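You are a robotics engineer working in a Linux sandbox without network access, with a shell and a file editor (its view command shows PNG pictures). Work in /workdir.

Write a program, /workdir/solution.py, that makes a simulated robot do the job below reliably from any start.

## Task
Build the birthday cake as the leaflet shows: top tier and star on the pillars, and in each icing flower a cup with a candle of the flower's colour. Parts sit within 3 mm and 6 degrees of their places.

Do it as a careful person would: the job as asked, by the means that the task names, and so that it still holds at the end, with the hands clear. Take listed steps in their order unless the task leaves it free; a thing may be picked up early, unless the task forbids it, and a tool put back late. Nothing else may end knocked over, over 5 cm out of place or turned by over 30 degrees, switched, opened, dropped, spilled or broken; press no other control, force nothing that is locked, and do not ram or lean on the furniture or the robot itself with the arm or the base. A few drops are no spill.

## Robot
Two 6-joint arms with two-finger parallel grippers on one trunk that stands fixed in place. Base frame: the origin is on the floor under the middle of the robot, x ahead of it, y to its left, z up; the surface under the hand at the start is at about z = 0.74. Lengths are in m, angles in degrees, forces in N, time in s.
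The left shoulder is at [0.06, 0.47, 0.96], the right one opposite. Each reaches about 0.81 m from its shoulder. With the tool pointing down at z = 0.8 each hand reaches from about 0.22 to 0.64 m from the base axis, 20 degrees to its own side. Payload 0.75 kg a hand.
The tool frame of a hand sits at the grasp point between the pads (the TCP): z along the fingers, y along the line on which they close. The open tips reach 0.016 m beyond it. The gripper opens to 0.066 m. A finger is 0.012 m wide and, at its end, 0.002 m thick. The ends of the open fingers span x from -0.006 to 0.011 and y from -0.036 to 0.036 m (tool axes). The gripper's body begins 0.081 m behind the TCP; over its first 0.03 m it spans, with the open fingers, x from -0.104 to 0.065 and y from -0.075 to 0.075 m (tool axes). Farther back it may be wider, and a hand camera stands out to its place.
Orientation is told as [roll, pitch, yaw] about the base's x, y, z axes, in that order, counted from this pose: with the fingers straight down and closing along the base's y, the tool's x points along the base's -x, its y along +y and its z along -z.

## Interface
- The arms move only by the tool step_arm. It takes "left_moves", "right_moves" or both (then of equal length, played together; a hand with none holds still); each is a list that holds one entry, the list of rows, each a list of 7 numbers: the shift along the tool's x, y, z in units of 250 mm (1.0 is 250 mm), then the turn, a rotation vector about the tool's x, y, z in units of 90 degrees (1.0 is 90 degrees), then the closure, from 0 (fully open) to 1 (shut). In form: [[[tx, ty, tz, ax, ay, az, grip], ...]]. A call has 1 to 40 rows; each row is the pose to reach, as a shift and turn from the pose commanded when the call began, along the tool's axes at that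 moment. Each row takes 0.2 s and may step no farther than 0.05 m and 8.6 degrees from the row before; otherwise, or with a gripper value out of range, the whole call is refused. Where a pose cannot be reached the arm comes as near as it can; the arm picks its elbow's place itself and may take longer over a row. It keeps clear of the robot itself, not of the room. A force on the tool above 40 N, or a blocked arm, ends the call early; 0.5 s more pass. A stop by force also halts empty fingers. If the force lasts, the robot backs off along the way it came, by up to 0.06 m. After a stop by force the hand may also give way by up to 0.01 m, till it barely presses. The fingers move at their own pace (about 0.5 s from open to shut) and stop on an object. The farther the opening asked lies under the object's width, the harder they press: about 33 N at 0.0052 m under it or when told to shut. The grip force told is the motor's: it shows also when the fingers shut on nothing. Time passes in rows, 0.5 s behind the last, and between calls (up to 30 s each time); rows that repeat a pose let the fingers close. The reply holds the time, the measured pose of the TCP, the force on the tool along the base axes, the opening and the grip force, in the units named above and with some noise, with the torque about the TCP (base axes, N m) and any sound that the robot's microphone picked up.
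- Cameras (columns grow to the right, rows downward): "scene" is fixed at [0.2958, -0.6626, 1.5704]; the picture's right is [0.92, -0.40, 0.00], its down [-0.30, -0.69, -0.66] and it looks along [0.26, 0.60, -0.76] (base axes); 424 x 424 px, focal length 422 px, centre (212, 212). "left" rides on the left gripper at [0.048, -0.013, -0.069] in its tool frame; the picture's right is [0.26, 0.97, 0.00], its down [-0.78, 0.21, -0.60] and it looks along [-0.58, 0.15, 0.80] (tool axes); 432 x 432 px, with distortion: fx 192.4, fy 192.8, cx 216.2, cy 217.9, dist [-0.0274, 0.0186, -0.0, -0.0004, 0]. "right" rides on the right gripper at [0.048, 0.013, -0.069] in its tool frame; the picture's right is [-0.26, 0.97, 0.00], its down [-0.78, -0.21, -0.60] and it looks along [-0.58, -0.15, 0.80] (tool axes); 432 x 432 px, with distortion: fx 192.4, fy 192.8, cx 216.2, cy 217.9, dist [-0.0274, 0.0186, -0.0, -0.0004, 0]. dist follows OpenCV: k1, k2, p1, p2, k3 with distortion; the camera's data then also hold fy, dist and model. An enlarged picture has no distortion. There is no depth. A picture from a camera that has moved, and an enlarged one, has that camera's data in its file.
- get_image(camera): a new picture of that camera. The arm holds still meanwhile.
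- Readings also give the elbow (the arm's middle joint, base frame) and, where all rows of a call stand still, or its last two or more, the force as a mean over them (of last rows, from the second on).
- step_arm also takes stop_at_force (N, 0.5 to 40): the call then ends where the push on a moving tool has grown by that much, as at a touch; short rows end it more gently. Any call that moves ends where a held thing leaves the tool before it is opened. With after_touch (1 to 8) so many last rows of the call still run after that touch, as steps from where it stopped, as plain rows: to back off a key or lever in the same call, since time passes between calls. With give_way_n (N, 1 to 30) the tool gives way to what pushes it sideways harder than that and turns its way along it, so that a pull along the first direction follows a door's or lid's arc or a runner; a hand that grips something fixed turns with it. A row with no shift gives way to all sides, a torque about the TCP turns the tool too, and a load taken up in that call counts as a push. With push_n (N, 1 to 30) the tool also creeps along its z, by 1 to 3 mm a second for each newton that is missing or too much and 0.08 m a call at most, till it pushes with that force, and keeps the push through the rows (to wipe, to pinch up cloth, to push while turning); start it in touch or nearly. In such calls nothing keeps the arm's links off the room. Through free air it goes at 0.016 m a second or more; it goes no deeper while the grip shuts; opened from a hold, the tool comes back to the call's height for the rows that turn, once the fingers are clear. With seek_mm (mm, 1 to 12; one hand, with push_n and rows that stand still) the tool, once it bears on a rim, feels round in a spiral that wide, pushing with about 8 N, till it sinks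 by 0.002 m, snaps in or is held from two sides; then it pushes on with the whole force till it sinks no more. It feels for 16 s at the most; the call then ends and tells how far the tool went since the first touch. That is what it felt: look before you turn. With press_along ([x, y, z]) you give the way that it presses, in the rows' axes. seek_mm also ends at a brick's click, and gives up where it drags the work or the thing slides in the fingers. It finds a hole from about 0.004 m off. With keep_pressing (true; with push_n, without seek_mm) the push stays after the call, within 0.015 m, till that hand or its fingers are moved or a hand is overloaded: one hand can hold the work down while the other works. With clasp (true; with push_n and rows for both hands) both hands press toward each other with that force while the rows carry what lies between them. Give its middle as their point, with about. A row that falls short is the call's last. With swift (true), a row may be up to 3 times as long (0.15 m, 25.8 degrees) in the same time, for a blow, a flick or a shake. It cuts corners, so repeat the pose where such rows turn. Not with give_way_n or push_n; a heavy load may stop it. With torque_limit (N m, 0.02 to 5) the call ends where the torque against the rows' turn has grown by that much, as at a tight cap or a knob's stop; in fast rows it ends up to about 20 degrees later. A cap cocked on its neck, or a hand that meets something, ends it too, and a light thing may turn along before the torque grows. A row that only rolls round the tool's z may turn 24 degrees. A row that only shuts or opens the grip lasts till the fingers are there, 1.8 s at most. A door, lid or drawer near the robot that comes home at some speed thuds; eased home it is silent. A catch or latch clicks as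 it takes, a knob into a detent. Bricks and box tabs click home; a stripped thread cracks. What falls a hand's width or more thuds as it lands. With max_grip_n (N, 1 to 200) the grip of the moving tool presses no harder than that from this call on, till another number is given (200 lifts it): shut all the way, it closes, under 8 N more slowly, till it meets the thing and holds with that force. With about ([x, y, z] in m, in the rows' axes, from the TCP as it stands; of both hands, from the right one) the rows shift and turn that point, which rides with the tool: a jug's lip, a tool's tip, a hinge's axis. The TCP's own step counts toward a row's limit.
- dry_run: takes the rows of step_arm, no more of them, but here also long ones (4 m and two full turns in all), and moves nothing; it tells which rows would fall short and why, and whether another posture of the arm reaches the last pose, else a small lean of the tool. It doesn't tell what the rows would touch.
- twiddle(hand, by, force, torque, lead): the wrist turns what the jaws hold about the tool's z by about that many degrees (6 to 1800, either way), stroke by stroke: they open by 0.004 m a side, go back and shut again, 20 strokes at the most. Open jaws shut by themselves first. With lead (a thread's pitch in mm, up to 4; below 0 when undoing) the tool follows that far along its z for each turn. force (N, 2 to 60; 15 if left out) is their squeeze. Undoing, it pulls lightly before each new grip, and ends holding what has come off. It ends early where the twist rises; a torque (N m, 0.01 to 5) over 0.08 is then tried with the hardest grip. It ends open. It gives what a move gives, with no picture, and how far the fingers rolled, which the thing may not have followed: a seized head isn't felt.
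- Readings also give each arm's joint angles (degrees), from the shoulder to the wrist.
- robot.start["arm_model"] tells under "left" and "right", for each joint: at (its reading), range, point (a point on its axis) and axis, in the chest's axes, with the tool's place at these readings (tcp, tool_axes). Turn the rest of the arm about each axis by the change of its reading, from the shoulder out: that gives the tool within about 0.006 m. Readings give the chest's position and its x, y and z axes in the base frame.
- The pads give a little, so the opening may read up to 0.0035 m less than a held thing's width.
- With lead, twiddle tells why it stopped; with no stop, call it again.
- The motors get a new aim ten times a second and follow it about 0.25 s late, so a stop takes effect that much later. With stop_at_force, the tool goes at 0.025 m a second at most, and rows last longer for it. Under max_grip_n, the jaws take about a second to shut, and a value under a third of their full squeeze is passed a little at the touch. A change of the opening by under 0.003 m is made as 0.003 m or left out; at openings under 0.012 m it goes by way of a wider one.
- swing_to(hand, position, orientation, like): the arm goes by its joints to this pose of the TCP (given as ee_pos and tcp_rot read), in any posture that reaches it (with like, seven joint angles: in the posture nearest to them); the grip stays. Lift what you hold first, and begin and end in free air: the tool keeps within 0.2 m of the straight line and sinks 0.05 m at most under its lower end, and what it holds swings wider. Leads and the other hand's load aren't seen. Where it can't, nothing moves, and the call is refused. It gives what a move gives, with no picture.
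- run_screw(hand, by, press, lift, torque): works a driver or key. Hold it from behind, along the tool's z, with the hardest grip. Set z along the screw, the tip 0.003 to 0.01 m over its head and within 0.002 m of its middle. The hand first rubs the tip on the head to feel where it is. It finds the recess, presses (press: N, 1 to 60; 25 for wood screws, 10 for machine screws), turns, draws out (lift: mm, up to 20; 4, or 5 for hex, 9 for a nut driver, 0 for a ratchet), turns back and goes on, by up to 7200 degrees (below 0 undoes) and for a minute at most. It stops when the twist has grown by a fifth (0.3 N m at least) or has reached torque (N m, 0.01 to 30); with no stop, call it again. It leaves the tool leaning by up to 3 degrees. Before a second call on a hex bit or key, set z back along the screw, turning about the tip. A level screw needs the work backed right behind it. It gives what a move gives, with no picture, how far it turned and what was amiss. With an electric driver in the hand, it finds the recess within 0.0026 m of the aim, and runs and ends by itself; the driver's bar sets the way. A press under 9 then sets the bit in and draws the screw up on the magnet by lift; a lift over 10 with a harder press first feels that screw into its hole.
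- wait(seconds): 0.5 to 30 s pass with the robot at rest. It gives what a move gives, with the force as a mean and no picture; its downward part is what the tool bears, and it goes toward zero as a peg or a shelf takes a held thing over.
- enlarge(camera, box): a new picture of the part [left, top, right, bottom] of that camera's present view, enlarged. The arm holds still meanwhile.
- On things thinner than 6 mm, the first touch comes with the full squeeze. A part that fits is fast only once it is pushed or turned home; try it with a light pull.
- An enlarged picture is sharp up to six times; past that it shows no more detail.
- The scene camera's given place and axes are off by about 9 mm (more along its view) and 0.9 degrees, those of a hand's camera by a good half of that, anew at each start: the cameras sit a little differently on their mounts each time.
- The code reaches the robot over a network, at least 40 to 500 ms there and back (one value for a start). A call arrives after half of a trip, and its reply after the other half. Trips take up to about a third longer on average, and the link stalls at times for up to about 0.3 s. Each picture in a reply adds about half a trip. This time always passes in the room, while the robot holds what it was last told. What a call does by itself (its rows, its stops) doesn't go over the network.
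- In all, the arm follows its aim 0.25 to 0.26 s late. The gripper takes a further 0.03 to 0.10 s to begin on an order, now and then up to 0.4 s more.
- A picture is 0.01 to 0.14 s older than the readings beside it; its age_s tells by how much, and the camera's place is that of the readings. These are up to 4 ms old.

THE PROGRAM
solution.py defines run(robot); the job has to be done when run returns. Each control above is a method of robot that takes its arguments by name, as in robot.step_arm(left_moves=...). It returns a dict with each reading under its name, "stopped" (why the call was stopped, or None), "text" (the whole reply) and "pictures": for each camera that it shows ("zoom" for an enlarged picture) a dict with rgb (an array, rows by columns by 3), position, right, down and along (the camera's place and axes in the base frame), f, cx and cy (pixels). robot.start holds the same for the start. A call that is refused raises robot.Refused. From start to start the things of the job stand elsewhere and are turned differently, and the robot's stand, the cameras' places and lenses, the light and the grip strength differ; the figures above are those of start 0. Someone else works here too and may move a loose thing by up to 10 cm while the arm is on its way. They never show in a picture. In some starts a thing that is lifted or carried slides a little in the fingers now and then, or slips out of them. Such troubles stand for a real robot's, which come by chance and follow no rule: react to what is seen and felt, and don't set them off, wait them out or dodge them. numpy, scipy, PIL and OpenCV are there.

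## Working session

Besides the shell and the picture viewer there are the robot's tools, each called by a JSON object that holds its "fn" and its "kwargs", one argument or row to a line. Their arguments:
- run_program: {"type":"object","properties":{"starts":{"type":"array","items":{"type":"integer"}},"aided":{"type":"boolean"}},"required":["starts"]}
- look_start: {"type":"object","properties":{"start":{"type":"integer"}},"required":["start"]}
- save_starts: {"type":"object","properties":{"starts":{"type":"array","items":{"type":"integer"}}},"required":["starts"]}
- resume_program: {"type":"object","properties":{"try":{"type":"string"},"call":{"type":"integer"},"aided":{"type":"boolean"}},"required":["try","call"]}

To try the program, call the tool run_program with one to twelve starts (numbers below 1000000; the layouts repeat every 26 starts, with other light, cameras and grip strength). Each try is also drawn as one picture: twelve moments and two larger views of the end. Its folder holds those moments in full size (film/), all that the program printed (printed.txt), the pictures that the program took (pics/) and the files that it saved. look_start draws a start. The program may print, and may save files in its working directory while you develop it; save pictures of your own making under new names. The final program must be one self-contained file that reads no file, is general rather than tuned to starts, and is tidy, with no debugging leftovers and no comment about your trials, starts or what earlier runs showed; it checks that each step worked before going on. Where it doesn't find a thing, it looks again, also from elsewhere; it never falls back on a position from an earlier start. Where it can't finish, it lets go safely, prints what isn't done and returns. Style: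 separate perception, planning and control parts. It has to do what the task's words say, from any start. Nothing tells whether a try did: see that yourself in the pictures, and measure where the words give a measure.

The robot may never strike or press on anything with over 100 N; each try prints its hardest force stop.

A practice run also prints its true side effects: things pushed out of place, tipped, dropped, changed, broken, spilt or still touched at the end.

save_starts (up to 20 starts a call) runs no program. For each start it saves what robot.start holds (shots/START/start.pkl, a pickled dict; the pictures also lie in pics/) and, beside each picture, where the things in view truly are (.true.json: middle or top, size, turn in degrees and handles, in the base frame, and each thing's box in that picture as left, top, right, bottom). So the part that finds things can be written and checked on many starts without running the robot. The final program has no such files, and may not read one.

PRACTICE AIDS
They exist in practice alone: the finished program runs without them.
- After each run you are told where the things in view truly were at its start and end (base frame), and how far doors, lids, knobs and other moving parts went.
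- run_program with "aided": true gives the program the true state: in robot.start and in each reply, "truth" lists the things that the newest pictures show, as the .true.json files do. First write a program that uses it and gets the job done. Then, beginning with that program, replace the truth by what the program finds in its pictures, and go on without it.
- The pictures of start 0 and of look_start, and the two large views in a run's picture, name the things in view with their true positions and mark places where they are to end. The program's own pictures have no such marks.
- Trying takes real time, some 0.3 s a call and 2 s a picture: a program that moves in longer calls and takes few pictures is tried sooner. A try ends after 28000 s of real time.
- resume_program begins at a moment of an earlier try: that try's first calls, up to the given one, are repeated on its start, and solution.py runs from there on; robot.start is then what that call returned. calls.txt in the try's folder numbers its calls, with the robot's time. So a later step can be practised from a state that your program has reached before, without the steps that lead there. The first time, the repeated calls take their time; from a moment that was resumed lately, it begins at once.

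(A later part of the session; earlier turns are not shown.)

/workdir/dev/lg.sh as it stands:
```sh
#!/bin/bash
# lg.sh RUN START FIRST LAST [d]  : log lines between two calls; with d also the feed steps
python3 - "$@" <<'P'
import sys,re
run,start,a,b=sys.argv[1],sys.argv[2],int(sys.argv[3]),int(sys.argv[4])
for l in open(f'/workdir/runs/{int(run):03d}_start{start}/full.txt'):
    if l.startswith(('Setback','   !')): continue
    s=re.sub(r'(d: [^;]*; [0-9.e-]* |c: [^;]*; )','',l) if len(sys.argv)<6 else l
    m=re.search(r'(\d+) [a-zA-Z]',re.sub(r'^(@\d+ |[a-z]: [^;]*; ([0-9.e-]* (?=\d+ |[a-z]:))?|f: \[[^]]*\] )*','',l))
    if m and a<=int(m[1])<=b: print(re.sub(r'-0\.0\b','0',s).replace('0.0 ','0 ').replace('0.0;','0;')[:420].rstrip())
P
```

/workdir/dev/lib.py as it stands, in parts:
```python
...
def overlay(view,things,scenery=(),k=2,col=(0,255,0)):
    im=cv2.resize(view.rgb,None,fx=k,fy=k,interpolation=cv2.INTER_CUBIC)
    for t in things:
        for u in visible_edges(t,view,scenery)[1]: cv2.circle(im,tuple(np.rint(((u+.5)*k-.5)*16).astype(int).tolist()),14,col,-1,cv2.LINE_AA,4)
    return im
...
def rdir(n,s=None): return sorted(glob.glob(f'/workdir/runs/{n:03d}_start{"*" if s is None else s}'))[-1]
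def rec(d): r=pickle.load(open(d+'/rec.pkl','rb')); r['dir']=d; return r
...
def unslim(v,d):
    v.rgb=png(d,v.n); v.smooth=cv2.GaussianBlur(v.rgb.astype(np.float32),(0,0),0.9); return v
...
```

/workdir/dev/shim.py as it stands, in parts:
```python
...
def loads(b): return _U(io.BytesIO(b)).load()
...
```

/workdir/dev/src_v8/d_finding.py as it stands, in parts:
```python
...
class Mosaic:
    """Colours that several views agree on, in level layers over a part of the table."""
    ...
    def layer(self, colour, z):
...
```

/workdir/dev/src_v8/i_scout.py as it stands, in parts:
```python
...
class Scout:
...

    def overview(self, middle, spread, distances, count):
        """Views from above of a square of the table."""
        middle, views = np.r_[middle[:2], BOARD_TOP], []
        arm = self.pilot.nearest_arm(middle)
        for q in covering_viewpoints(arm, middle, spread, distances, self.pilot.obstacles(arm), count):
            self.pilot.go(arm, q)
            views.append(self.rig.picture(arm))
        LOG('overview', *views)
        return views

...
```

```bash
cd /workdir; cat src/d_finding.py
```

```text
# ======================================================================================
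# Perception: finding things by their colours, and calibrating the arms on the cake
# ======================================================================================

def ramp(value, low, high):
    return np.clip((value - low) / (high - low), 0, 1)


WOOD = np.array([0.27, 0.0, -0.54])    # logarithm of the table's colour, without a cast


def colour_balance(view):
    """Gains that give the table its usual colour in a view; None if too little of it shows."""
    pixels = view.project([0.55, -0.05, TABLE_Z] + offset_grid(0.2, 0.005) * [1, 2.2, 1])
    colours = view.lookup(view.smooth, pixels[None])[0]
    logs = np.log(colours[view.contains(pixels, 20) & (colours.max(1) > 55) & (colours.max(1) < 250)] + 6)
    if len(logs) < 400:
        return None
    yellowness = logs @ [0.5, 0.5, -1]
    wood = np.median(logs[yellowness >= np.percentile(yellowness, 70)], axis=0)
    gains = np.clip(WOOD - (wood - wood[1]), -0.35, 0.35)
    return np.exp(gains - gains.min())


def likeness(view, colour):
    """How much each pixel looks like a colour, from 0 to 1. A speck also stands out around it."""
    colours = np.float32(view.smooth * view.balance)
    colours += ramp(view.smooth, 238, 252) * (colours.max(2, keepdims=True) - colours)    # burnt-out channels
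    red, green, blue = np.moveaxis(np.log(colours + 6), -1, 0)
    red, blue, lit = red - green, blue - green, ramp(view.smooth.max(2), 30, 55)

    def standing_out(value):
        size = int(np.clip(0.035 * view.focal / (view.eye[2] - TABLE_Z), 9, 99)) | 1
        return cv2.morphologyEx(value, cv2.MORPH_TOPHAT, np.ones((size, size), np.uint8))

    from_white = np.hypot(red - 0.02, (blue + 0.12) * 0.7)
    looks = {
        "mint": lambda: ramp(-red, 0.0, 0.07) * ramp(blue, -0.5, -0.35) * ramp(-blue, -0.15, -0.05),
        "pale": lambda: ramp(-red, -0.09, -0.02) * ramp(blue, -0.45, -0.3) * ramp(-blue, -0.15, -0.05),
        "pink": lambda: ramp(red, 0.25, 0.4) * ramp(blue, -0.25, -0.12),
        "blue": lambda: ramp(blue, 0.05, 0.2) * ramp(-red, 0.05, 0.15),
        "yellow": lambda: ramp(-blue, 0.35, 0.6) * ramp(-red, -0.35, -0.25),
        "white": lambda: ramp(-from_white, -0.15, -0.07),
        "board": lambda: ramp(red + blue, -0.08, 0.06) * ramp(red, -0.05, 0.05),
        "wood": lambda: ramp(-blue, 0.2, 0.32) * ramp(red, 0.05, 0.14),
        "white speck": lambda: ramp(-from_white, -0.2, -0.1) * ramp(standing_out(-from_white), 0.04, 0.12),
        "pink speck": lambda: ramp(standing_out(red), 0.06, 0.22) * ramp(red + 1.5 * blue, 0.1, 0.3),
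        "blue speck": lambda: ramp(standing_out(blue - red), 0.08, 0.28) * ramp(blue, -0.08, 0.06),
        "yellow speck": lambda: ramp(standing_out(-blue), 0.12, 0.35) * ramp(-red, -0.5, -0.38),
        "gold speck": lambda: ramp(standing_out(-blue), 0.15, 0.4) * ramp(-blue, 0.55, 0.8),
    }
    return (lit * looks[colour]()).astype(np.float32)


class Mosaic:
    """Colours that several views agree on, in level layers over a part of the table."""

    def __init__(self, views, low, high, cell=2 * MM, ignored=()):
        self.views, self.low, self.cell = views, np.asarray(low, float)[:2], cell
        self.size = tuple(int(n) for n in (np.asarray(high)[:2] - self.low) / cell + 1)
        self.x, self.y = np.meshgrid(*(a + cell * np.arange(n) for a, n in zip(self.low, self.size)))
        self.clear = [np.float32(~view.covered_by(
            [t for t in view.occluders if t.name == "finger"] + list(ignored))) for view in views]
        self.likeness, self.layers = {}, {}

    def points(self, z):
        return np.dstack([self.x, self.y, np.full_like(self.x, z)])

    def layer(self, colour, z):
        level = int(round(z / self.cell))
        if colour not in self.likeness:
            self.likeness[colour] = [np.dstack([likeness(view, colour) * clear, clear])
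                                     for view, clear in zip(self.views, self.clear)]
        if (colour, level) not in self.layers:
            total = np.zeros(self.x.shape + (2,), np.float32)
            for view, image in zip(self.views, self.likeness[colour]):
                plane = np.array([X * self.cell, Y * self.cell, np.r_[self.low, level * self.cell] - view.eye])
                to_pixels = view.lens @ view.pose[:3, :3].T @ plane.T
                depth = np.float32((to_pixels[2, 0] * (self.x - self.low[0]) + to_pixels[2, 1]
                                    * (self.y - self.low[1])) / self.cell + to_pixels[2, 2])
                weight = (depth > 0.03) * (0.3 / np.maximum(depth, 0.25)) ** 2
                total += weight[..., None] * cv2.warpPerspective(
                    image, to_pixels, self.size, flags=cv2.INTER_LINEAR | cv2.WARP_INVERSE_MAP)
            self.layers[colour, level] = total[..., 0] / (total[..., 1] + 0.15)
        return self.layers[colour, level]

    def votes(self, spots, pose):
        """For a pose over each cell, the weighted sum of what its spots find.

        A spot is a colour, points in the pose's frame, and a weight for their mean.
        """
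        votes = np.zeros(self.x.shape, np.float32)
        for colour, points, weight in spots:
            for point in apply(pose, points):
                (x, y), (wide, high) = np.rint(point[:2] / self.cell).astype(int), self.size
                if abs(x) < wide and abs(y) < high:
                    source = self.layer(colour, point[2])[max(y, 0):high + min(y, 0), max(x, 0):wide + min(x, 0)]
                    votes[max(-y, 0):high - max(y, 0), max(-x, 0):wide - max(x, 0)] += source * (weight / len(points))
        return cv2.blur(votes, (3, 3))

    def footprint(self, things):
        """Mask of the cells under things."""
        mask = np.zeros(self.x.shape, np.uint8)
        for thing in things:
            cells = (apply(thing.pose, thing.shape.corners)[:, :2] - self.low) / self.cell
            cv2.fillConvexPoly(mask, cv2.convexHull(cells.astype(np.int32)), 1)
        return mask > 0

    def above_halo(self, votes, radius):
        """How far votes stand above those on a ring round them."""
        ring = np.rint(circle(radius / self.cell)[:-1:6, :2]).astype(int)
        pad = np.abs(ring).max()
        wide, (rows, columns) = np.pad(votes, pad, mode="edge"), votes.shape
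        return votes - sum(wide[y:y + rows, x:x + columns] for x, y in ring + pad) * (1.3 / len(ring))

    def peaks(self, poses, votes, count=1, apart=0.0):
        """The best placings of the poses by their votes, as (vote, pose), a distance apart."""
        best, which = np.full(self.x.shape, -1.0), np.zeros(self.x.shape, int)
        for index, own in enumerate(votes):
            which[own > best] = index
            best = np.maximum(best, own)
        found = []
        for _ in range(count):
            at = np.unravel_index(best.argmax(), best.shape)
            found.append((best[at], shift([self.x[at], self.y[at], 0]) @ poses[which[at]]))
            best[np.hypot(self.x - self.x[at], self.y - self.y[at]) <= apart] = -1
        return found

    def matches(self, spots, poses, count=1, apart=0.0):
        return self.peaks(poses, (self.votes(spots, pose) for pose in poses), count, apart)


def cake_by_colour(views, around, spread):
    """The level pose near a point at which the flowers best match the colours, with its vote."""
    mosaic = Mosaic(views, around[:2] - spread - 0.08, around[:2] + spread + 0.08, 3 * MM)
    petals = circle(9 * MM)[:-1:12]
    spots = [(colour, flower + petals, 0.11) for colour, flower in zip(FLOWER_COLOURS, FLOWERS)]
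    spots.append(("mint", apply(turn(Z, 30 * DEG), FLOWERS), 0.34))
    return mosaic.matches(spots, planar(0, 0, CAKE_TOP, np.arange(0, 180, 6) * DEG))[0]


def frame_of(half_x, half_y, z=0.0):
    """Points round a rectangle."""
    corners = np.array([[1, 1], [-1, 1], [-1, -1], [1, -1], [1, 1]]) * [half_x, half_y]
    return sampled(np.c_[corners, [z] * 5], 0.04)[0]


def settle_on_edges(thing, views, scenery, tolerances):
    """Fits a thing that stands level; returns the share of its edges that was met."""
    guess = Guess(thing, (20, 20, 0.5), (0.1, 0.1, 5))
    for tolerance in tolerances:
        refine([guess], views, scenery, tolerance)
    return guess.score


def find_fixtures(views, cake):
    """The two boards and the leaflet, as far as they show."""
    mosaic = Mosaic(views, (0.1, -0.8), (1.15, 0.8), 5 * MM, [cake])
    spots = [("board", frame_of(0.102, 0.132), 0.7), ("board", frame_of(0.05, 0.07), 0.3),
             ("board", frame_of(0.122, 0.152), -0.5)]
    found = [(vote, Thing("board", BOARD, pose)) for vote, pose in
             mosaic.matches(spots, planar(0, 0, BOARD_TOP, np.arange(0, 180, 3) * DEG), 2, 0.22)]

    def on_card(across, heights):
        y, z = combinations(across, heights)
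        return np.c_[-0.0965 * (1 - z / 0.265), y, z]

    heights = (0.01, 0.05, 0.1, 0.16)
    spots = [("white", on_card(np.linspace(-0.2, 0.2, 7), heights), 1.0),
             ("white", on_card((-0.222, 0.222), heights), -0.4),
             ("white", on_card(np.linspace(-0.2, 0.2, 7), [0.0]) - 0.012 * X, -0.4)]
    found += [(vote, Thing("leaflet", LEAFLET, pose)) for vote, pose in
              mosaic.matches(spots, planar(0, 0, TABLE_Z, np.arange(-60, 61, 3) * DEG))]
    things = [thing for vote, thing in found if vote > 0.3]
    return [thing for thing in things if settle_on_edges(thing, views, things + [cake], (8 * MM, 3 * MM)) > 0.25]


def find_table_edge(views, things):
    """How far ahead the table begins: where its wood first shows, short of the things that stand on it."""
    nearest = min(apply(thing.pose, thing.shape.corners)[:, 0].min() for thing in things)
    mosaic = Mosaic(views, (nearest - 0.16, -0.5), (nearest + 0.02, 0.5), 4 * MM, things)
    wood = mosaic.layer("wood", TABLE_Z).mean(0)
    return mosaic.x[0, np.argmax(wood[3:] - wood[:-3])] + 6 * MM


def candidates(views, world, name, colour, low, high, fallen=False):
    """Points at which the colours suggest a part that is not yet known, the likeliest first.

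    Only a part that may have fallen is sought on the cake too, and in every stance.
    """
    kind, (look, shown) = KINDS[name], KINDS[name].look
    known = [t for t in world.things() if t.name not in ("board", "stand") + ("cake",) * fallen]
    mosaic = Mosaic(views, low, high, ignored=known)
    on_board, at_cake = mosaic.footprint(world.named("board")), mosaic.footprint([world.cake])
    stances = list(kind.stances) if fallen or name in ("cup", "plate", "tier") else []
    ways = [(BOARD_TOP, stance, on_board) for stance in stances + [kind.in_hole] if stance is not None]
    ways += [(TABLE_Z, stance, ~on_board) for stance in stances]
    ways += [(CAKE_TOP, stance, at_cake) for stance in stances * fallen]
    poses, allowed = [], []
    for z, stance, where in ways:
        long = abs(stance[2, 2]) < 0.5 and np.ptp(shown[:, 2]) > 0.02
        centred = shift(-apply(stance, kind.middle) * [1, 1, 0]) @ stance
        for yaw in np.arange(0, 180, 15 if long else 180) * DEG:
            poses.append(planar(0, 0, z, yaw) @ centred)
            allowed.append(where)
    across = np.ptp(kind.shape.corners[:, 0])
    votes = (mosaic.above_halo(mosaic.votes([(look.format(colour), shown, 1.0)], pose), across + 8 * MM) * where
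             for pose, where in zip(poses, allowed))
    return [(vote, apply(pose, kind.middle))
            for vote, pose in mosaic.peaks(poses, votes, 12, max(across, 0.016)) if vote > 0.04]


def colour_of(candle, views):
    """The colour of a candle's stripes."""
    points = apply(candle.pose, on_axis(*range(20, 55)))
    shares = [sum(view.lookup(likeness(view, f"{colour} speck"), view.project(points[None])).mean()
                  for view in views) for colour in FLOWER_COLOURS[:3]]
    LOG('  colours', np.array(shares) * 10)
    return FLOWER_COLOURS[np.argmax(shares)]


def offset_grid(spread, step, axes=(X, Y)):
    ruler = np.arange(-spread, spread + step / 2, step)
    return np.stack(combinations(*[ruler] * len(axes)), -1) @ np.array(axes)


def resting_poses(world, kind, point):
    """The ways in which a part may rest with its middle over a point."""
    near = point + offset_grid(0.01, 0.01)
    on_board = clearance(world.named("board"), near * [1, 1, 0] + (BOARD_TOP - 0.005) * Z) < 0
    on_cake = length((near - world.cake.pose[:3, 3])[:, :2]) < 0.085
    surfaces = ([(BOARD_TOP, stance) for stance in [*kind.stances, kind.in_hole] if on_board.any()]
                + [(CAKE_TOP, stance) for stance in kind.stances if on_cake.any()]
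                + [(TABLE_Z, stance) for stance in kind.stances if not (on_board | on_cake).all()])
    poses = []
    for z, stance in surfaces:
        if stance is not None:
            period = 360 if abs(stance[2, 2]) < 0.5 else 360 / kind.symmetry if kind.symmetry else 1
            middle = apply(stance, kind.middle) * [1, 1, 0]
            poses += list(planar(*point[:2], z, np.arange(0, period, 15) * DEG) @ shift(-middle) @ stance)
    return np.array(poses)


def best_fit(guesses, views, scenery, head_start=0.0):
    """Refines rival guesses of one part and returns the best; the first may have a head start.

    The plate's rim looks the same from each scallop, so those turns are tried as well.
    """
    def best_of(rivals, bonus):
        for rival in rivals:
            refine([rival], views, scenery)
        return max(rivals, key=lambda rival: rival.score + bonus * (rival is rivals[0]))

    best = best_of(guesses, head_start)
    if best.thing.name == "plate":
        poses = best.thing.pose @ turn(Z, np.arange(4) * 22.5 * DEG)
        return best_of([Guess(Part("plate", pose), 0.5, 0.5) for pose in poses], 0.03)
    return best


def fit_part(name, poses, views, scenery, spread):
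    """The best fit of a resting part that starts from any of the poses, shifted within a spread."""
    step = max(1.0 * MM, spread / 12)
    starts = best_matches(KINDS[name].shape, poses, offset_grid(spread, step), views, scenery, step, 4)
    return best_fit([Guess(Part(name, pose), (4, 4, 1.5), (2, 2, 15)) for pose in starts], views, scenery)


def fit_again(part, views, scenery):
    """The fit of a resting part at the pose that it had or, if that is poor, a clear one nearby."""
    guess = best_fit([Guess(Part(part.name, part.pose), (2, 2, 1.5), (1.5, 1.5, 4))], views, scenery)
    if guess.score < 0.8:
        turned = [nudged(part.pose, np.r_[0, 0, 0, angle * Z], part.centre) for angle in np.arange(-24, 25, 6) * DEG]
        nearby = fit_part(part.name, np.array(turned), views, scenery, 10 * MM)
        if nearby.score > max(0.75, guess.score + 0.05):
            return nearby
    return guess


def fit_held(part, tool, views, scenery):
    """The best fit of a held part, which may have slid and swung between the pads."""
    pads, axes = apply(tool, PADS), tool[:3, :3]
    swung = [nudged(part.pose, np.r_[0, 0, 0, angle * axes[:, 1]], pads) for angle in np.arange(-42, 43, 6) * DEG]
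    slides = offset_grid(12 * MM, 1.2 * MM, (axes[:, 0], axes[:, 2]))
    starts = [part.pose] + best_matches(part.shape, np.array(swung), slides, views, scenery, 1.2 * MM, 2)
    guesses = [Guess(Part(part.name, pose), (2, 0.7, 2), (1.5, 4, 1.5), axes, pads) for pose in starts]
    return best_fit(guesses, views, scenery, 0.04)


def fit_offered(part, tool, own, other):
    """The best fit of a held part in the views of both arms, which disagree a little on where things are.

    It returns the fit as the holding arm has it, and the shift to where the other arm has the part.
    """
    pads, axes = apply(tool, PADS), tool[:3, :3]
    lengthwise = abs(part.pose[:3, 2] @ axes[:, 1]) > 0.7
    spins = (offset_grid(24 * DEG, 8 * DEG, axes.T[::2]) if lengthwise else offset_grid(42 * DEG, 6 * DEG, axes.T[1:2]))
    swung = np.array([nudged(part.pose, np.r_[0, 0, 0, spin], pads) for spin in spins])
    slides = offset_grid(9 * MM, 1.5 * MM, axes.T[::2])
    misses = offset_grid(4.5 * MM, 1.5 * MM, other.pose[:3, :2].T)
    own_votes, own_shown = overlays(part.shape, swung, slides, own, [], 1 * MM)
    votes, shown = overlays(part.shape, swung, (slides[:, None] + misses).reshape(-1, 3), other, [], 1 * MM)
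    shares = (own_votes[..., None] + votes.reshape(len(spins), len(slides), -1)) / (own_shown + shown + 5)[..., None]
    shares *= 1 - 10 * length(slides)[:, None] - 20 * length(misses)
    fits, given = [], other.pose
    for index in np.argsort(-shares.max((1, 2)))[:5]:
        slide, miss = np.unravel_index(shares[index].argmax(), shares[index].shape)
        start = Part(part.name, shift(slides[slide]) @ swung[index])
        guess = Guess(start, (2, 1, 2), 5 if lengthwise else (2, 5, 2), axes, pads)
        other.pose = shift(-misses[miss]) @ given
        settled = refine([guess], [own, other], [], drift=(0.05 * DEG, 0.7 * DEG))[1]
        other.pose = given
        fits.append((guess, apply(given @ inverse(settled), start.centre) - start.centre))
    return max(fits, key=lambda fit: fit[0].score)


def fit_seated(world, places, views):
    """Fits of the parts of some places, in views whose cameras are first set right by the cake itself."""
    scenery, cake = world.things(), world.cake
    for tolerance in (4 * MM, 2 * MM):
        marks = [Guess(Thing(thing.name, thing.shape, thing.pose), 0.05, 0.05)
                 for thing in [cake] + world.seated() if thing.name != "candle"]
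        for view, pose in zip(views, refine(marks, views, scenery, tolerance, 1 * DEG)):
            view.pose = pose
    guesses = [Guess(Part(place.name, place.part.pose), 1, 4, pivot=place.part.pose[:3, 3]) for place in places]
    parts = [place.part for place in places]
    scenery = [thing for thing in scenery if thing not in parts] + [guess.thing for guess in guesses]
    for tolerance in (2 * MM, 1 * MM):
        refine(guesses + marks[:1], views, scenery, tolerance, 0.2 * DEG)
    return guesses


def facing_like(pose, earlier):
    """The cake looks the same after half a turn: the one of its two poses that is like an earlier one."""
    if earlier is not None and abs(wrap(yaw_of(pose) - yaw_of(earlier))) > np.pi / 2:
        return pose @ turn(Z, np.pi)
    return pose


def fit_cake(world, view, spread):
    """The best fit of the cake, with all that is on it: near its last pose, or where the colours suggest."""
    last, guesses = world.cake.pose, []
    turned = last @ turn(Z, np.arange(-8, 9, 2) * DEG)
    starts = best_matches(CAKE, turned, offset_grid(15 * MM, 1.5 * MM), [view], world.on_cake(), 2 * MM, 1)
    starts.append(facing_like(cake_by_colour([view], last[:3, 3], spread)[1], last))
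    for start in starts:
        guesses.append(Guess(Thing("cake", CAKE, start), (6, 6, 0.3), (0.05, 0.05, 6), pivot=start[:3, 3]))
        for tolerance in (4 * MM, 1.5 * MM):
            scenery = [thing for thing in world.around(cake=guesses[-1].thing.pose) if thing.name != "cake"]
            refine(guesses[-1:], [view], scenery, tolerance)
    return max(guesses, key=lambda guess: guess.score + 0.04 * (guess is guesses[0]))


def sight_cake(view, rough):
    """The cake as one picture shows it, with no trust in the camera's pose; None if unclear."""
    poses = rough @ turn(Z, np.array([-3, 0, 3]) * DEG)
    guesses = []
    for pose in best_matches(CAKE, poses, offset_grid(8 * MM, 1.5 * MM), [view], [], 2 * MM, 2):
        guesses.append(Guess(Thing("cake", CAKE, pose), 20, 5, pivot=pose[:3, 3]))
        for tolerance in (4 * MM, 1.5 * MM):
            refine(guesses[-1:], [view], [], tolerance, drift=1e-6)
    best = max(guesses, key=lambda guess: guess.score)
    return best if best.score > 0.7 and best.seen > 130 else None


class Calibration:
    """Finds the errors of both arms from what their cameras see of the cake."""

    FLOOR = np.diag(np.repeat([0.1 * MM, 0.03 * DEG], 3) ** 2)

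    def __init__(self, arms):
        self.arms, self.sightings, self.cakes = arms, [], []

    def add(self, arm, view, guess, moved):
        """Takes in a sighting; one of a cake that has moved counts as one of another cake."""
        if moved:
            self.cakes.append([*guess.thing.pose[:2, 3], yaw_of(guess.thing.pose)])
        doubt = np.linalg.inv(guess.information + guess.stiffness) + self.FLOOR
        self.sightings.append((arm, view.told, inverse(view.pose) @ guess.thing.pose,
                               np.linalg.cholesky(np.linalg.inv(doubt)).T, len(self.cakes) - 1))

    def solve(self):
        """Sets the arms' errors, and returns the cake's latest pose."""
        groups = []
        for arm in self.arms:
            own = [s[1:] for s in self.sightings if s[0] is arm]
            if own:
                told, seen, weights, which = map(np.array, zip(*own))
                groups.append((arm.kinematics, arm.joints_at(told), seen, weights, which))

        def misfits(values):
            for arm, errors in zip(self.arms, values[:36].reshape(2, 18)):
                arm.kinematics.errors = errors * Kinematics.SPREAD
            x, y, yaw = values[36:].reshape(-1, 3).T
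            cakes, out = planar(x, y, CAKE_TOP, yaw), [values[:36]]
            for kinematics, q, seen, weights, which in groups:
                off = difference(kinematics.tool(q) @ kinematics.eye() @ seen, cakes[which])
                off = (weights @ off[..., None])[..., 0]
                out.append((off / (1 + (off ** 2).mean(1, keepdims=True) / 9) ** 0.25).ravel())
            return np.concatenate(out)

        start = np.concatenate([arm.kinematics.errors / Kinematics.SPREAD for arm in self.arms] + self.cakes)
        values = least_squares(misfits, start, x_scale="jac", max_nfev=25).x
        misfits(values)
        self.cakes = list(values[36:].reshape(-1, 3))
        return planar(*self.cakes[-1][:2], CAKE_TOP, self.cakes[-1][2])
```

```bash
cd /workdir/dev; cat show.py; cat t80.py; cat e42.py; cat ../src/c_fitting.py
```

```text
from lib import *
# show.py run [start] first count [cols size]
a=sys.argv[1].split(':'); d=rdir(int(a[0]),a[1] if len(a)>1 else None); r=rec(d); M=[(n,loads(b)) for n,t,b in r['marks'] if t=='view']
sel=[i for s in sys.argv[2].split(',') for i in (range(*map(int,s.split('-'))) if '-' in s else [int(s)])] if sys.argv[2][0]!='c' else [i for i,(n,_) in enumerate(M) if int(sys.argv[2][1:].split('-')[0])<=n<=int(sys.argv[2].split('-')[-1].lstrip('c'))]
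ims=[];lab=[]
F=_f=sorted(glob.glob(d+'/pics/*.png'))
for i in sel:
    if i>=len(M): break
    n,(tag,v,things)=M[i]; unslim(v,d); v.rgb=bright(v.rgb,.8)
    ims.append(overlay(v,[t for t in things if t.name in KINDS or t.name=='cake'],things)); lab.append(f'{i} call {n} {tag}')
sheet(ims,'/workdir/pics/o.png',int(sys.argv[3]) if len(sys.argv)>3 else 3,int(sys.argv[4]) if len(sys.argv)>4 else 500,lab)
from lib import *
r=rec(rdir(45,'2019'))
V=[(n,loads(b)) for n,t,b in r['marks'] if t=='view' and n<=840]
V=[x for x in V if x[1][0]=='examine' and any(t.name=='plate' for t in x[1][2])][:2]+V[-2:]
ims=[overlay(unslim(v,r['dir']),[t for t in th if t.name=='plate'],th,1) for n,(tag,v,th) in V]
cv2.imwrite('/workdir/pics/o.png',np.hstack(ims)[...,::-1])
from ed import *
sub('d','''    red, green, blue = np.moveaxis(np.log(np.minimum(np.float32(view.smooth * view.balance), 255) + 6), -1, 0)
''','''    colours = np.float32(view.smooth * view.balance)
    colours += ramp(view.smooth, 238, 252) * (colours.max(2, keepdims=True) - colours)    # burnt-out channels
    red, green, blue = np.moveaxis(np.log(colours + 6), -1, 0)
''')
sub('d','''        "pink": lambda''','''        "pale": lambda: ramp(-red, -0.09, -0.02) * ramp(blue, -0.45, -0.3) * ramp(-blue, -0.15, -0.05),
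        "pink": lambda''')
sub('b','TIER, 25, ("mint",','TIER, 25, ("pale",')
sub('d','''    """Refines rival guesses of one thing and returns the best; the first may have a head start."""
    for guess in guesses:
        refine([guess], views, scenery)
    return max(guesses, key=lambda guess: guess.score + head_start * (guess is guesses[0]))
''','''    """Refines rival guesses of one part and returns the best; the first may have a head start.

    The plate's rim looks the same from each scallop, so those turns are tried as well.
    """
    def best_of(rivals, bonus):
        for rival in rivals:
            refine([rival], views, scenery)
        return max(rivals, key=lambda rival: rival.score + bonus * (rival is rivals[0]))

    best = best_of(guesses, head_start)
    if best.thing.name == "plate":
        poses = best.thing.pose @ turn(Z, np.arange(4) * 22.5 * DEG)
        return best_of([Guess(Part("plate", pose), 0.5, 0.5) for pose in poses], 0.03)
    return best
''')
sub('i','''self.gather(step[0], views, (0.15, -0.75), (0.9, 0.75), fallen)''','''self.gather(step[0], views, (world.table_edge - 0.02, -0.75), (0.9, 0.75), fallen)''')


# ======================================================================================
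# Perception: pictures, and fitting models to their edges
# ======================================================================================

class View:
    """A picture, freed of distortion, with the true pose of its camera."""

    def __init__(self, picture, pose, station=None, occluders=()):
        self.pose, self.station, self.occluders = pose, station, list(occluders)
        self.balance = np.ones(3)    # gains that take out the camera's colour cast
        self.lens = np.array([[picture["f"], 0, picture["cx"] - 0.5],
                              [0, picture.get("fy", picture["f"]), picture["cy"] - 0.5], [0, 0, 1]])
        self.focal, self.rgb = picture["f"], np.ascontiguousarray(picture["rgb"])
        if picture.get("dist") is not None:
            self.rgb = cv2.undistort(self.rgb, self.lens, np.asarray(picture["dist"], float))
        self.size = np.array(self.rgb.shape[1::-1])
        self.smooth = cv2.GaussianBlur(self.rgb.astype(np.float32), (0, 0), 0.9)

    @property
    def eye(self):
        return self.pose[:3, 3]

    def project(self, points):
        local = (points - self.eye) @ self.pose[:3, :3]
        return local[..., :2] / np.maximum(local[..., 2:], 1e-3) * np.diag(self.lens)[:2] + self.lens[:2, 2]

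    def slopes(self, points):
        """Change of the pixel of each point with its position (2 x 3 for each)."""
        local = (points - self.eye) @ self.pose[:3, :3]
        right, down, along = self.pose[:3, :3].T
        depth = np.maximum(local[:, 2:], 1e-3)
        rows = [right - along * local[:, :1] / depth, down - along * local[:, 1:2] / depth]
        return np.stack(rows, 1) * self.focal / depth[:, None]

    def scale(self, point):
        """Pixels to the metre at a point."""
        return self.focal / max((point - self.eye) @ self.pose[:3, 2], 1e-2)

    def contains(self, pixels, margin=2):
        return ((pixels >= margin) & (pixels <= self.size - 1 - margin)).all(-1)

    def lookup(self, image, pixels):
        """Values of an image at pixels (rows x columns x 2); zero outside."""
        pixels = np.clip(pixels, -9, 9999).astype(np.float32)
        return cv2.remap(image, pixels[..., 0], pixels[..., 1], cv2.INTER_LINEAR)

    def covered_by(self, things):
        """Mask of the pixels within the outlines of things."""
        mask = np.zeros(self.rgb.shape[:2], np.uint8)
        for thing in things:
            points = apply(thing.pose, thing.shape.corners)
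            points = points[(points - self.eye) @ self.pose[:3, 2] > 5 * MM]
            if len(points) > 2:
                cv2.fillConvexPoly(mask, cv2.convexHull(self.project(points).astype(np.int32)), 1)
        return cv2.dilate(mask, np.ones((7, 7), np.uint8)) > 0

    def edge_field(self):
        """Thin edges of the picture, each as its strength times (cos, sin) of twice its normal."""
        light = self.smooth.mean(2, keepdims=True) + 12
        gx, gy = (contrast(cv2.Sobel(self.smooth, cv2.CV_32F, dx, 1 - dx, scale=1 / 8), light)
                  for dx in (1, 0))
        doubled = np.dstack([(gx * gx - gy * gy).sum(2), 2 * (gx * gy).sum(2)])
        steepness, normal = np.sqrt(length(doubled)), bearing(doubled) / 2
        step = np.dstack([np.cos(normal), np.sin(normal)])
        grid = np.dstack(np.meshgrid(*map(np.arange, self.size)))
        ahead, behind = (self.lookup(steepness, grid + s * step) for s in (1, -1))
        crest = (steepness >= ahead) & (steepness > behind)
        return (unit(doubled) * (crest * edge_strength(steepness))[..., None]).astype(np.float32)


def contrast(change, light):
    """A change of colour relative to the light there; hue counts more than brightness."""
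    grey = change.mean(-1, keepdims=True)
    return (2.5 * change - 1.9 * grey) / light


def edge_strength(steepness):
    return steepness ** 2 / (steepness ** 2 + 0.03 ** 2)


RAY_STEPS = np.r_[np.geomspace(0.7, 18, 26), np.arange(20, 160, 2.2)] * MM


def visible_edges(thing, view, scenery):
    """Edge points of a thing that a view should show, with their pixels and normals there."""
    points, along = thing.shape.edges(apply(inverse(thing.pose), view.eye))
    points, along = apply(thing.pose, points), along @ thing.pose[:3, :3].T
    pixels = view.project(points)
    keep = view.contains(pixels) & (points[:, 2] > TABLE_Z - 2 * MM)
    points, along, pixels = points[keep], along[keep], pixels[keep]
    steps = np.minimum(RAY_STEPS, 0.8 * length(view.eye - points)[:, None])
    rays = points[:, None] + unit(view.eye - points)[:, None] * steps[..., None]
    keep = clearance([thing], rays, 0.0).min(1) > -0.15 * MM
    others = [t for t in [*scenery, *view.occluders] if t is not thing]
    keep[keep] = clearance(others, rays[keep], 0.0).min(1) > -0.6 * MM
    points, along, pixels = points[keep], along[keep], pixels[keep]
    slopes = view.slopes(points)
    direction = (slopes @ along[..., None])[..., 0]
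    weights = np.clip(length(direction) * length(view.eye - points) / view.focal, 0, 1)
    normals = unit(direction)[:, ::-1] * [1, -1]
    return points, pixels, normals, slopes, weights


def edges_across(view, pixels, normals, reach):
    """Offsets and strengths of the picture's edges along the normal through each pixel."""
    offsets = np.arange(-reach - 2, reach + 3)
    line = pixels[:, None] + normals[:, None] * offsets[:, None]
    side = 1.2 * (normals[:, ::-1] * [1, -1])[:, None]
    colours = sum(view.lookup(view.smooth, line + s * side) for s in (-1, 0, 1)) / 3
    light = cv2.blur(colours.mean(2), (5, 1), borderType=cv2.BORDER_REPLICATE)[:, 1:-1] + 12
    change = length(contrast(colours[:, 2:] - colours[:, :-2], 2.0))
    before, here, after = change[:, :-2], change[:, 1:-1], change[:, 2:]
    crest = (here >= before) & (here > after) & view.contains(line[:, 2:-2], 4)
    fine = (after - before) / np.maximum(2 * (2 * here - before - after), 1e-6)
    return offsets[2:-2] + fine * crest, crest * edge_strength(here / light[:, 1:-1])


class Guess:
    """A thing whose pose is to be fitted, and how far it may plausibly lie from that pose."""

    def __init__(self, thing, position, angle, axes=np.eye(3), pivot=None):
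        self.thing, self.expected = thing, thing.pose.copy()
        self.pivot = thing.shape.centre if pivot is None else apply(inverse(thing.pose), pivot)
        spread = np.r_[np.broadcast_to(position, 3) * MM, np.broadcast_to(angle, 3) * DEG]
        frame = np.kron(np.eye(2), axes)
        self.stiffness = frame @ np.diag(spread ** -2.0) @ frame.T
        self.score, self.seen, self.information = 0.0, 0, np.zeros((6, 6))

    def departure(self):
        at = shift(self.pivot)
        return difference(self.thing.pose @ at, self.expected @ at)

    def doubt(self, point):
        """How far the fit leaves a point of the thing undetermined sideways."""
        lever = np.c_[np.eye(3), -np.cross(np.eye(3), self.thing.pose[:3, :3] @ (point - self.pivot))][:2]
        return np.sqrt(np.linalg.eigvalsh(lever @ np.linalg.inv(self.information + self.stiffness) @ lever.T).max())


def refine(guesses, views, scenery, tolerance=1.2 * MM, drift=0.05 * DEG):
    """Moves the guessed things until their edges lie on the edges of the pictures.

    The camera of each station may turn by about the drift (one for all, or one each); the poses
    that the cameras settle at are returned. A guess then holds the share of its visible edge
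    points that were met (score), their number (seen) and what they tell.
    """
    stations = list({view.station: None for view in views})
    first, size = 6 * len(guesses), 6 * len(guesses) + 3 * len(stations)
    given, turned = [view.pose for view in views], np.zeros((len(stations), 3))
    for width in tolerance * np.array([1.0, 0.6, 0.35, 0.15, 0.0]):
        blocks = []
        for (g, guess), view in itertools.product(enumerate(guesses), views):
            points, pixels, normals, slopes, weights = visible_edges(guess.thing, view, scenery)
            if len(points) < 5:
                continue
            scale = view.scale(points.mean(0))
            finest = max(0.7, 0.15 * MM * scale)
            spread = max(width * scale, finest)
            offsets, strengths = edges_across(view, pixels, normals, int(2.5 * spread) + 2)
            push = (normals[:, None] @ slopes)[:, 0]
            rows = np.zeros((len(points), size))
            pivot = apply(guess.thing.pose, guess.pivot)
            rows[:, 6 * g:6 * g + 6] = np.c_[push, np.cross(points - pivot, push)]
            s = first + 3 * stations.index(view.station)
            rows[:, s:s + 3] = -np.cross(points - view.eye, push)
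            blocks.append((g, rows, offsets, strengths, weights, spread, finest))
        prior = np.diag(np.r_[np.zeros(first), np.repeat(np.broadcast_to(drift, len(stations)), 3) ** -2])
        for g, guess in enumerate(guesses):
            prior[6 * g:6 * g + 6, 6 * g:6 * g + 6] = guess.stiffness
        away = np.concatenate([guess.departure() for guess in guesses] + [turned.ravel()])
        step = np.zeros(size)
        for _ in range(5):
            system, wanted, tally = np.zeros((size, size)), np.zeros(size), np.zeros((len(guesses), 2))
            for g, rows, offsets, strengths, weights, spread, finest in blocks:
                misses = offsets - (rows @ step)[:, None]
                pulls = strengths * np.exp(-0.5 * (misses / spread) ** 2)
                total = pulls.sum(1) + 1e-9
                trust = weights * total / (total + 0.15) / (2 * finest) ** 2
                system += rows.T @ (rows * trust[:, None])
                wanted += rows.T @ (trust * (pulls * offsets).sum(1) / total)
                met = (strengths * (np.abs(misses) < 1.6 * finest)).max(1)
                tally[g] += weights @ np.minimum(met / 0.35, 1), weights.sum()
            step = np.linalg.solve(system + prior, wanted - prior @ away)
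        turned += step[first:].reshape(-1, 3)
        for g, guess in enumerate(guesses):
            own = slice(6 * g, 6 * g + 6)
            guess.thing.pose = nudged(guess.thing.pose, step[own], apply(guess.thing.pose, guess.pivot))
            guess.score, guess.seen = tally[g, 0] / (tally[g, 1] + 5), tally[g, 1]
            guess.information = system[own, own]
        for view, pose in zip(views, given):
            view.pose = nudged(pose, np.r_[0, 0, 0, turned[stations.index(view.station)]])
    settled = [view.pose for view in views]
    for view, pose in zip(views, given):
        view.pose = pose
    return settled


def overlays(shape, poses, offsets, view, scenery, blur):
    """How many edge points overlay a picture's edges, for each pose shifted by each offset, and how many show."""
    width = max(1.0, blur * view.scale(apply(poses[0], shape.centre)))
    field = cv2.GaussianBlur(view.edge_field(), (0, 0), width) * width * 2.5
    votes, shown = np.zeros((len(poses), len(offsets))), np.zeros((len(poses), 1))
    for index, pose in enumerate(poses):
        _, pixels, normals, slopes, weights = visible_edges(Thing("", shape, pose), view, scenery)
        some = slice(None, None, 1 + len(pixels) // 130)
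        if len(pixels):
            found = view.lookup(field, pixels[some, None] + np.swapaxes(slopes[some] @ offsets.T, 1, 2))
            angle = 2 * bearing(normals[some])[:, None]
            overlay = np.minimum(found[..., 0] * np.cos(angle) + found[..., 1] * np.sin(angle), 0.8)
            votes[index], shown[index] = weights[some] @ overlay * some.step, weights.sum()
    return votes, shown


def best_matches(shape, poses, offsets, views, scenery, blur, count=3):
    """The poses, each shifted by one of the offsets, whose edges best overlay the pictures."""
    votes, shown = map(sum, zip(*(overlays(shape, poses, offsets, view, scenery, blur) for view in views)))
    shares = votes / (shown + 5)
    return [shift(offsets[shares[index].argmax()]) @ poses[index] for index in np.argsort(-shares.max(1))[:count]]
```

```bash
cd /workdir/dev; cat > t81.py <<'E'
from lib import *
r=rec(rdir(46,'136')); d=r['dir']
V=[(n,loads(b)) for n,t,b in r['marks'] if t=='view' and n<=118]
O=[unslim(v,d) for n,(tag,v,th) in V if tag=='overview']
E=[(unslim(v,d),th) for n,(tag,v,th) in V if tag=='examine'][-2:]
m=Mosaic(O,(0.2,-0.7),(0.8,-0.1))
L=[cv2.resize(np.uint8(m.layer(c,0.806).clip(0,1)*255),(432,432))[...,None].repeat(3,2) for c in('pale','mint')]
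ims=[O[-1].rgb,O[-2].rgb,*L,*[overlay(v,[t for t in th if t.name=='tier'],th,1) for v,th in E]]
cv2.imwrite('/workdir/pics/o.png',np.vstack([np.hstack(ims[:3]),np.hstack(ims[3:])])[...,::-1])
E
python3 t81.py
```

```text
(no output)
```

View /workdir/pics/o.png

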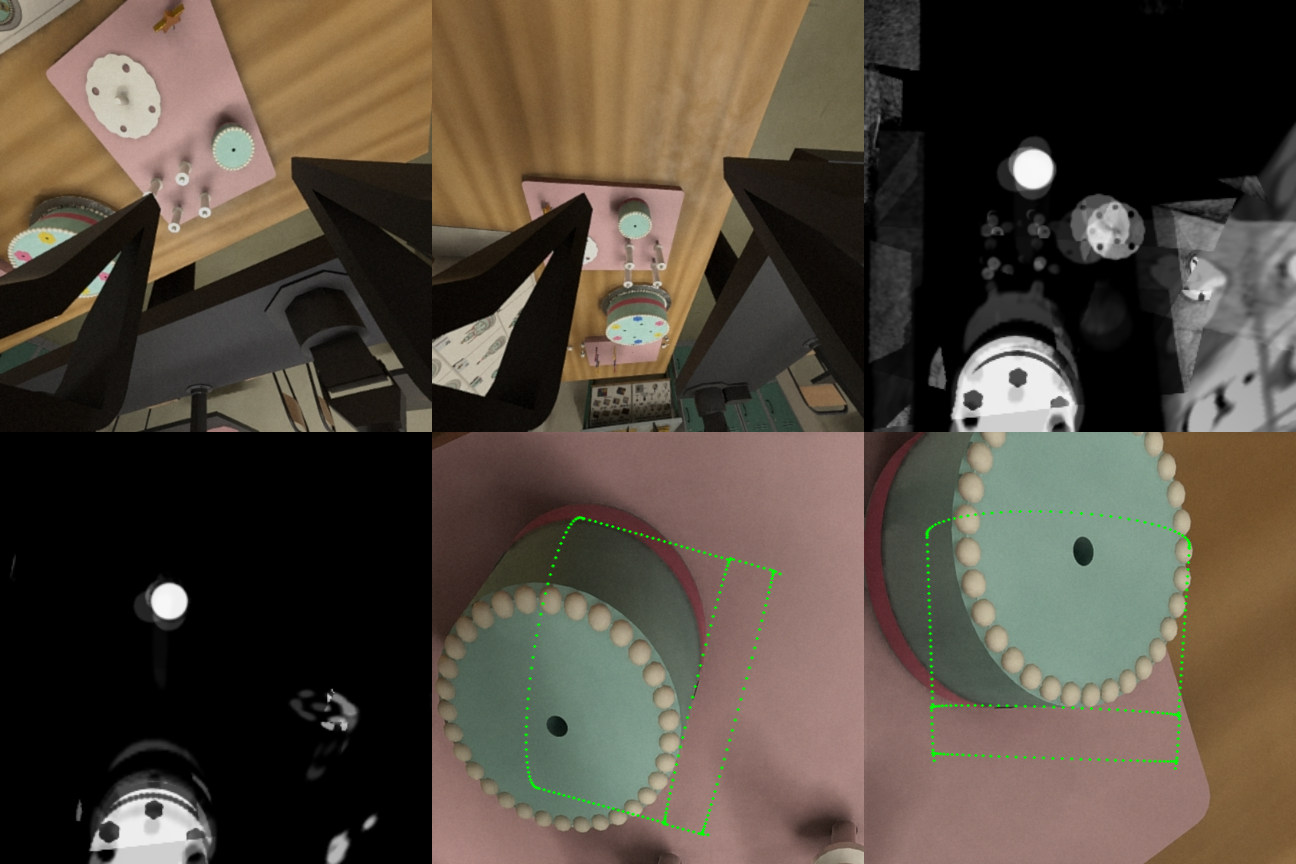

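```bash
cd /workdir/dev; ./lg.sh 46 144 60 200 | cut -c1-200 | head -30; echo ...; ./lg.sh 46 144 540 1041 | cut -c1-260 | awk '!s[$0]++' | head -120
```

```text
75 fixtures board board leaflet 0.23
f: [0.88/202] 123 examined pink candle 0.72 546.0 128.0 775.5; pink True
f: [0.89/158] 129 examined pink candle 0.63 482.0 260 775.5; pink True
f: [0.81/155] 134 examined blue candle 0.67 548.0 194.0 775.5; blue True
f: [0.82/157] 139 examined blue candle 0.57 482.0 194.0 775.5; blue True
f: [0.85/158] 144 examined yellow candle 0.68 480 130 775.5; yellow True
f: [0.87/158] 149 examined yellow candle 0.61 548.0 258.0 775.5; yellow True
@186 @186 186 TRANSFER right pillar 400.1 -377.7 789.4; pillar 422.3 -106.3 822.0; 0.30 0
191 confirm [0.89/121] -0.2 0.1 -0.3 / 0.2 0.1 -0.3;
200 gripped pillar -1.6 -0.8 -1.5 / 0 0.2 -0.3; 0.0125
s: 0.5 -1.2 -2.1; -2.01 8.61 s: 0.3 -0.9 -3.7; 14.99 0 s: -0.2 0.5 -4.1; 25.78 0 s: 0 0 -3.7; 29.31 1.41 s: 0.1 -0.4 -2.8; 36.16 0 s: -0.1 0.2 -3.3; 38.55 0.73 611 cake [0.96/206] 4.1 -1.3 -0.1 / 0 0 
s: 1.5 0.6 -1.9; 2.32 2.98 s: 0.2 0.1 -4.0; 9.70 0 s: 0.1 0.1 -3.1; 15.41 0 s: 2.0 0.7 -1.2; 21.20 0 s: -1.0 -0.4 -3.9; 30.05 0 s: 1.7 0.6 -3.0; 37.22 0 s: 0.4 0.1 -2.8; 46.57 0 s: -0.1 0 -3.5; 50.65 
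s: -0.1 -0.1 0.1; 0.29 5.63 s: 2.0 2.4 -1.0; 9.41 0 s: 1.3 1.6 -1.5; 18.10 0 s: 1.2 1.5 -1.2; 25.72 0 s: 0.6 0.7 -0.7; 28.70 0.40 1016 cake [0.93/185] 0.3 1.6 0.3 / 0 0 -0.6;
s: 3.0 0 -2.3; 2.31 2.99 s: -2.1 0 -4.3; 11.35 0 s: -2.4 0 -4.0; 19.99 0 s: -1.8 0 -3.8; 27.72 0 s: -0.4 0 -3.5; 30.05 0 1040 cake [0.90/207] -2.0 0.2 0 / 0 0 -0.2;
...
543 measure [0.86/241] -0.2 -0.4 -0.5 / -0.5 -0.2 0.7; [0.86/146] 0 0 0.2 / 0 0 0;
543 sits -0.2 -0.4 -0.7; 0.60 0
@543 543 TRANSFER left cup 395.2 78.8 747.8; HAND 423.6 -70.4 1012.8; 0.77 2
549 confirm [0.86/112] 0.5 0.1 -3.0 / -0.2 -2.0 -2.5;
556 gripped cup -0.4 -0.5 0.1 / 0.5 -0.2 -0.3; 0.0136
u: -0.2 -0.1 3.5; 0 u: 0.2 -0.5 8.0; 0.09071 u: 0.8 -1.3 15.2; 0.24 u: -0.5 1.0 19.7; 0.09911 u: -0.5 -0.8 23.9; 0 569 offered [0.92/191] 0.1 0.8 1.9 / -14.3 -5.4 -0.9; -0.9 -0.3 -0.6;
569 meet 0.2 1.7 6.7 / 0 -2.4 0.1; 0.59
577 gripped cup 0.4 -1.2 -2.8 / -0.5 1.0 -0.3; 0.013
@580 580 TRANSFER right cup 423.1 -68.8 1013.9; cup 405.8 -206.2 822.4; 0.59 0
587 measure [0.86/259] 0 0 -0.1 / 0 -0.1 0.3; [0.92/163] -0.2 0.4 -0.3 / 0 0 0;
587 slid -0.1 1.5 6.2 / 0.5 -1.7 0.6; doubt 0.21
587 SETBACK no move was found that has room
@587 587 PUSH left 37.6 13.7 0;
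@611 611 TRANSFER right cup 365.1 -417.7 1127.9; LAY 454.4 -494.1 767.1; 0.09929 0
619 laid 0.6 -0.2 0.5 / -0.3 -0.4 0;
625 confirm [0.95/126] -0.8 0.1 -0.6 / -0.2 -0.3 -0.6;
@625 625 TRANSFER right cup 454.3 -494.0 766.5; cup 443.9 -194.5 822.0; 0.37 0
629 confirm [0.94/151] -0.1 0.6 -1.4 / -0.5 -0.3 0.1;
636 gripped cup -1.1 0.3 -0.1 / 0 -0.5 -0.2; 0
641 SETBACK a cup could not be taken
@669 669 TRANSFER right cup 417.7 -452.1 766.2; cup 443.9 -194.5 822.0; 0.43 0
673 confirm [0.88/144] 1.2 -0.3 -1.1 / 0 0 -0.2;
676 SETBACK the arm was stopped: stopped in row 2 (right hand): the force on the tool passed its limit at 40 N (the readings are from after the stop); the commanded pose is now the measured one
@676 676 TRANSFER right cup 418.9 -452.4 765.1; cup 443.9 -194.5 822.0; 0.46 0
681 confirm [0.94/124] 0.2 -0.4 0.8 / 0.2 -0.2 0.1;
684 blocked cup 5.4 -0.7 26.5 / -0.6 -3.6 0.2;
689 SETBACK a cup could not be taken
702 confirm [0.94/148] 0.4 -0.2 0.6 / 2.1 -0.7 -0.4;
705 blocked cup 2.6 0 17.3 / -0.2 -1.5 -0.1;
710 SETBACK a cup could not be taken
723 confirm [0.94/141] 0.8 0.1 -1.3 / -0.4 0.1 -0.2;
726 blocked cup 7.6 -1.3 30 / -1.0 -4.8 0.6;
731 SETBACK a cup could not be taken
745 confirm [0.95/126] 0.9 -0.3 0.4 / 0 -0.1 -0.1;
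748 blocked cup 4.9 -1.2 22.7 / -0.5 -2.8 -0.2;
753 SETBACK a cup could not be taken
766 confirm [0.95/154] 0.6 0.3 0.3 / -0.1 -0.1 0;
770 blocked cup 4.9 -0.8 15.7 / -0.2 -2.3 -0.1;
775 SETBACK a cup could not be taken
788 confirm [0.93/148] 0.5 0.1 0.7 / 2.1 -0.7 -0.5;
795 gripped cup 0.3 -0.7 0.1 / -0.2 -0.7 -0.2; 0.0139
u: 0.6 -0.4 1.0; 1.64 u: 0.3 -0.2 4.5; 1.13 u: 0 -0.3 8.9; 0.90 u: -1.2 0.3 12.6; 1.29 u: -0.3 -0.2 16.2; 1.85 808 measure [0.81/265] 0 0.2 0 / 0.4 0.3 0; [0.92/200] 0.9 0.4 0.3 / 0 -0.1 0;
808 slid -0.5 -0.1 0.3 / 2.0 0.6 0.1; doubt 0.09064
812 measure [0.86/268] 0 0.4 0.4 / -0.8 0.3 0.1; [0.93/197] 0 -0.1 0 / 0 -0.1 0;
812 slid -0.1 0.1 0.2 / -0.8 0.2 0.1; doubt 0.09107
812 aligned 0.6 0.5 2.9 / -0.5 -0.3 0;
824 in -0.66 0.8 0.4 -0.7 / -0.4 -0.4 0.4;
831 measure [0.87/271] 0.7 -0.1 -0.6 / -0.1 -0.5 1.0; [0.92/173] 0.1 0 0.1 / 0 0 0.1;
831 sits 0.5 -0.1 -0.7; 0.62 0
@831 831 TRANSFER left cup 289.4 245.1 746.2; HAND 410.3 -9.4 1014.7; 0.79 2
837 confirm [0.94/138] 0.3 0.2 -0.4 / -2.2 -0.1 1.3;
845 gripped cup -1.0 0 -0.4 / -0.4 0.2 -0.1; 0.0136
u: -0.3 0.9 1.4; 0.77 u: 0 -0.4 4.9; 0.11 u: -0.3 0 9.1; 0.29 u: 0.8 -0.1 13.4; 0.07724 u: 0.6 -0.2 18.2; 0.11 859 offered [0.91/205] -0.6 -0.8 -0.2 / -7.2 3.8 4.6; -0.7 0.4 0.4;
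859 meet -5.0 -1.9 -4.6 / 3.7 3.9 -9.5; 0.83
867 gripped cup 3.5 0.6 0.7 / 0 0.2 -0.4; 0.0154
   ! 874 step_arm stopped in row 6 (left hand): the force on the tool passed its limit at 40 N (the readings are from after the stop) (hand on the other arm); the commanded pose is now the measured one ["left joints allow a turn about the tool's z of: [190.0, 
874 SETBACK the arm was stopped: stopped in row 6 (left hand): the force on the tool passed its limit at 40 N (the readings are from after the stop) (hand on the other arm); the commanded pose is now the measured one
@874 874 TRANSFER right cup 397.3 6.3 1028.3; cup 390.6 -156.8 822.1; 0.16 0
879 SETBACK a cup slipped out of the fingers
@904 904 TRANSFER left cup 253.0 189.8 755.0; HAND 497.0 -16.9 955.5; 0.62 1
909 confirm [0.91/58] -0.2 -0.3 -0.7 / -0.1 -0.1 0;
916 gripped cup 0.5 -1.0 -0.2 / -0.5 -0.7 -0.4; 0.0029
u: 0.3 -0.2 3.2; -3.786e-05 u: 1.0 -0.5 7.0; -0.1 u: 0.2 0.4 10.9; 0.64 u: 0.9 -0.3 14.9; 0.83 u: -0.7 -0.1 19.4; 0.73 930 offered [0.92/130] -0.2 -0.6 0.2 / -0.4 -0.5 -0.5; 0.7 0.5 1.0;
930 meet 2.7 1.2 4.3 / -0.4 -0.6 -0.3; 0.30
938 gripped cup 0.7 0.4 0.2 / -0.5 0 0.2; 0.0145
@941 941 TRANSFER right cup 498.8 -15.5 956.8; cup 390.6 -156.8 822.1; 0.11 0
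947 measure [0.82/204] 0 0 0 / 0.2 0 0.1; [0.93/128] -0.3 -0.3 0 / 0 0 0;
947 slid -0.7 0.3 -0.8 / 1.3 0.1 0.2; doubt 0.26
951 measure [0.81/202] 0 0 0 / 0 -0.1 0.1; [0.89/110] -0.1 0.1 -0.1 / 0 0 -0.1;
951 slid -0.3 -0.7 -0.6 / -0.5 -0.1 0.3; doubt 0.25
951 aligned -1.0 -2.0 -2.4 / -0.9 -0.2 0.5;
959 in -1.30 0.1 -0.1 -1.3 / -1.3 0 0.6;
966 measure [0.87/251] 0.2 0.2 -0.3 / -0.2 0.1 1.0; [0.85/96] 0 0 0.3 / 0 0 0.1;
966 sits 0.2 0.3 -0.6; 0.23 0
@966 966 PUSH right -20.5 56.4 0;
@994 994 PUSH right -23.0 19.3 0;
@1016 1016 PUSH right 0 30 0;
1040 SETBACK no move was found that has room
```

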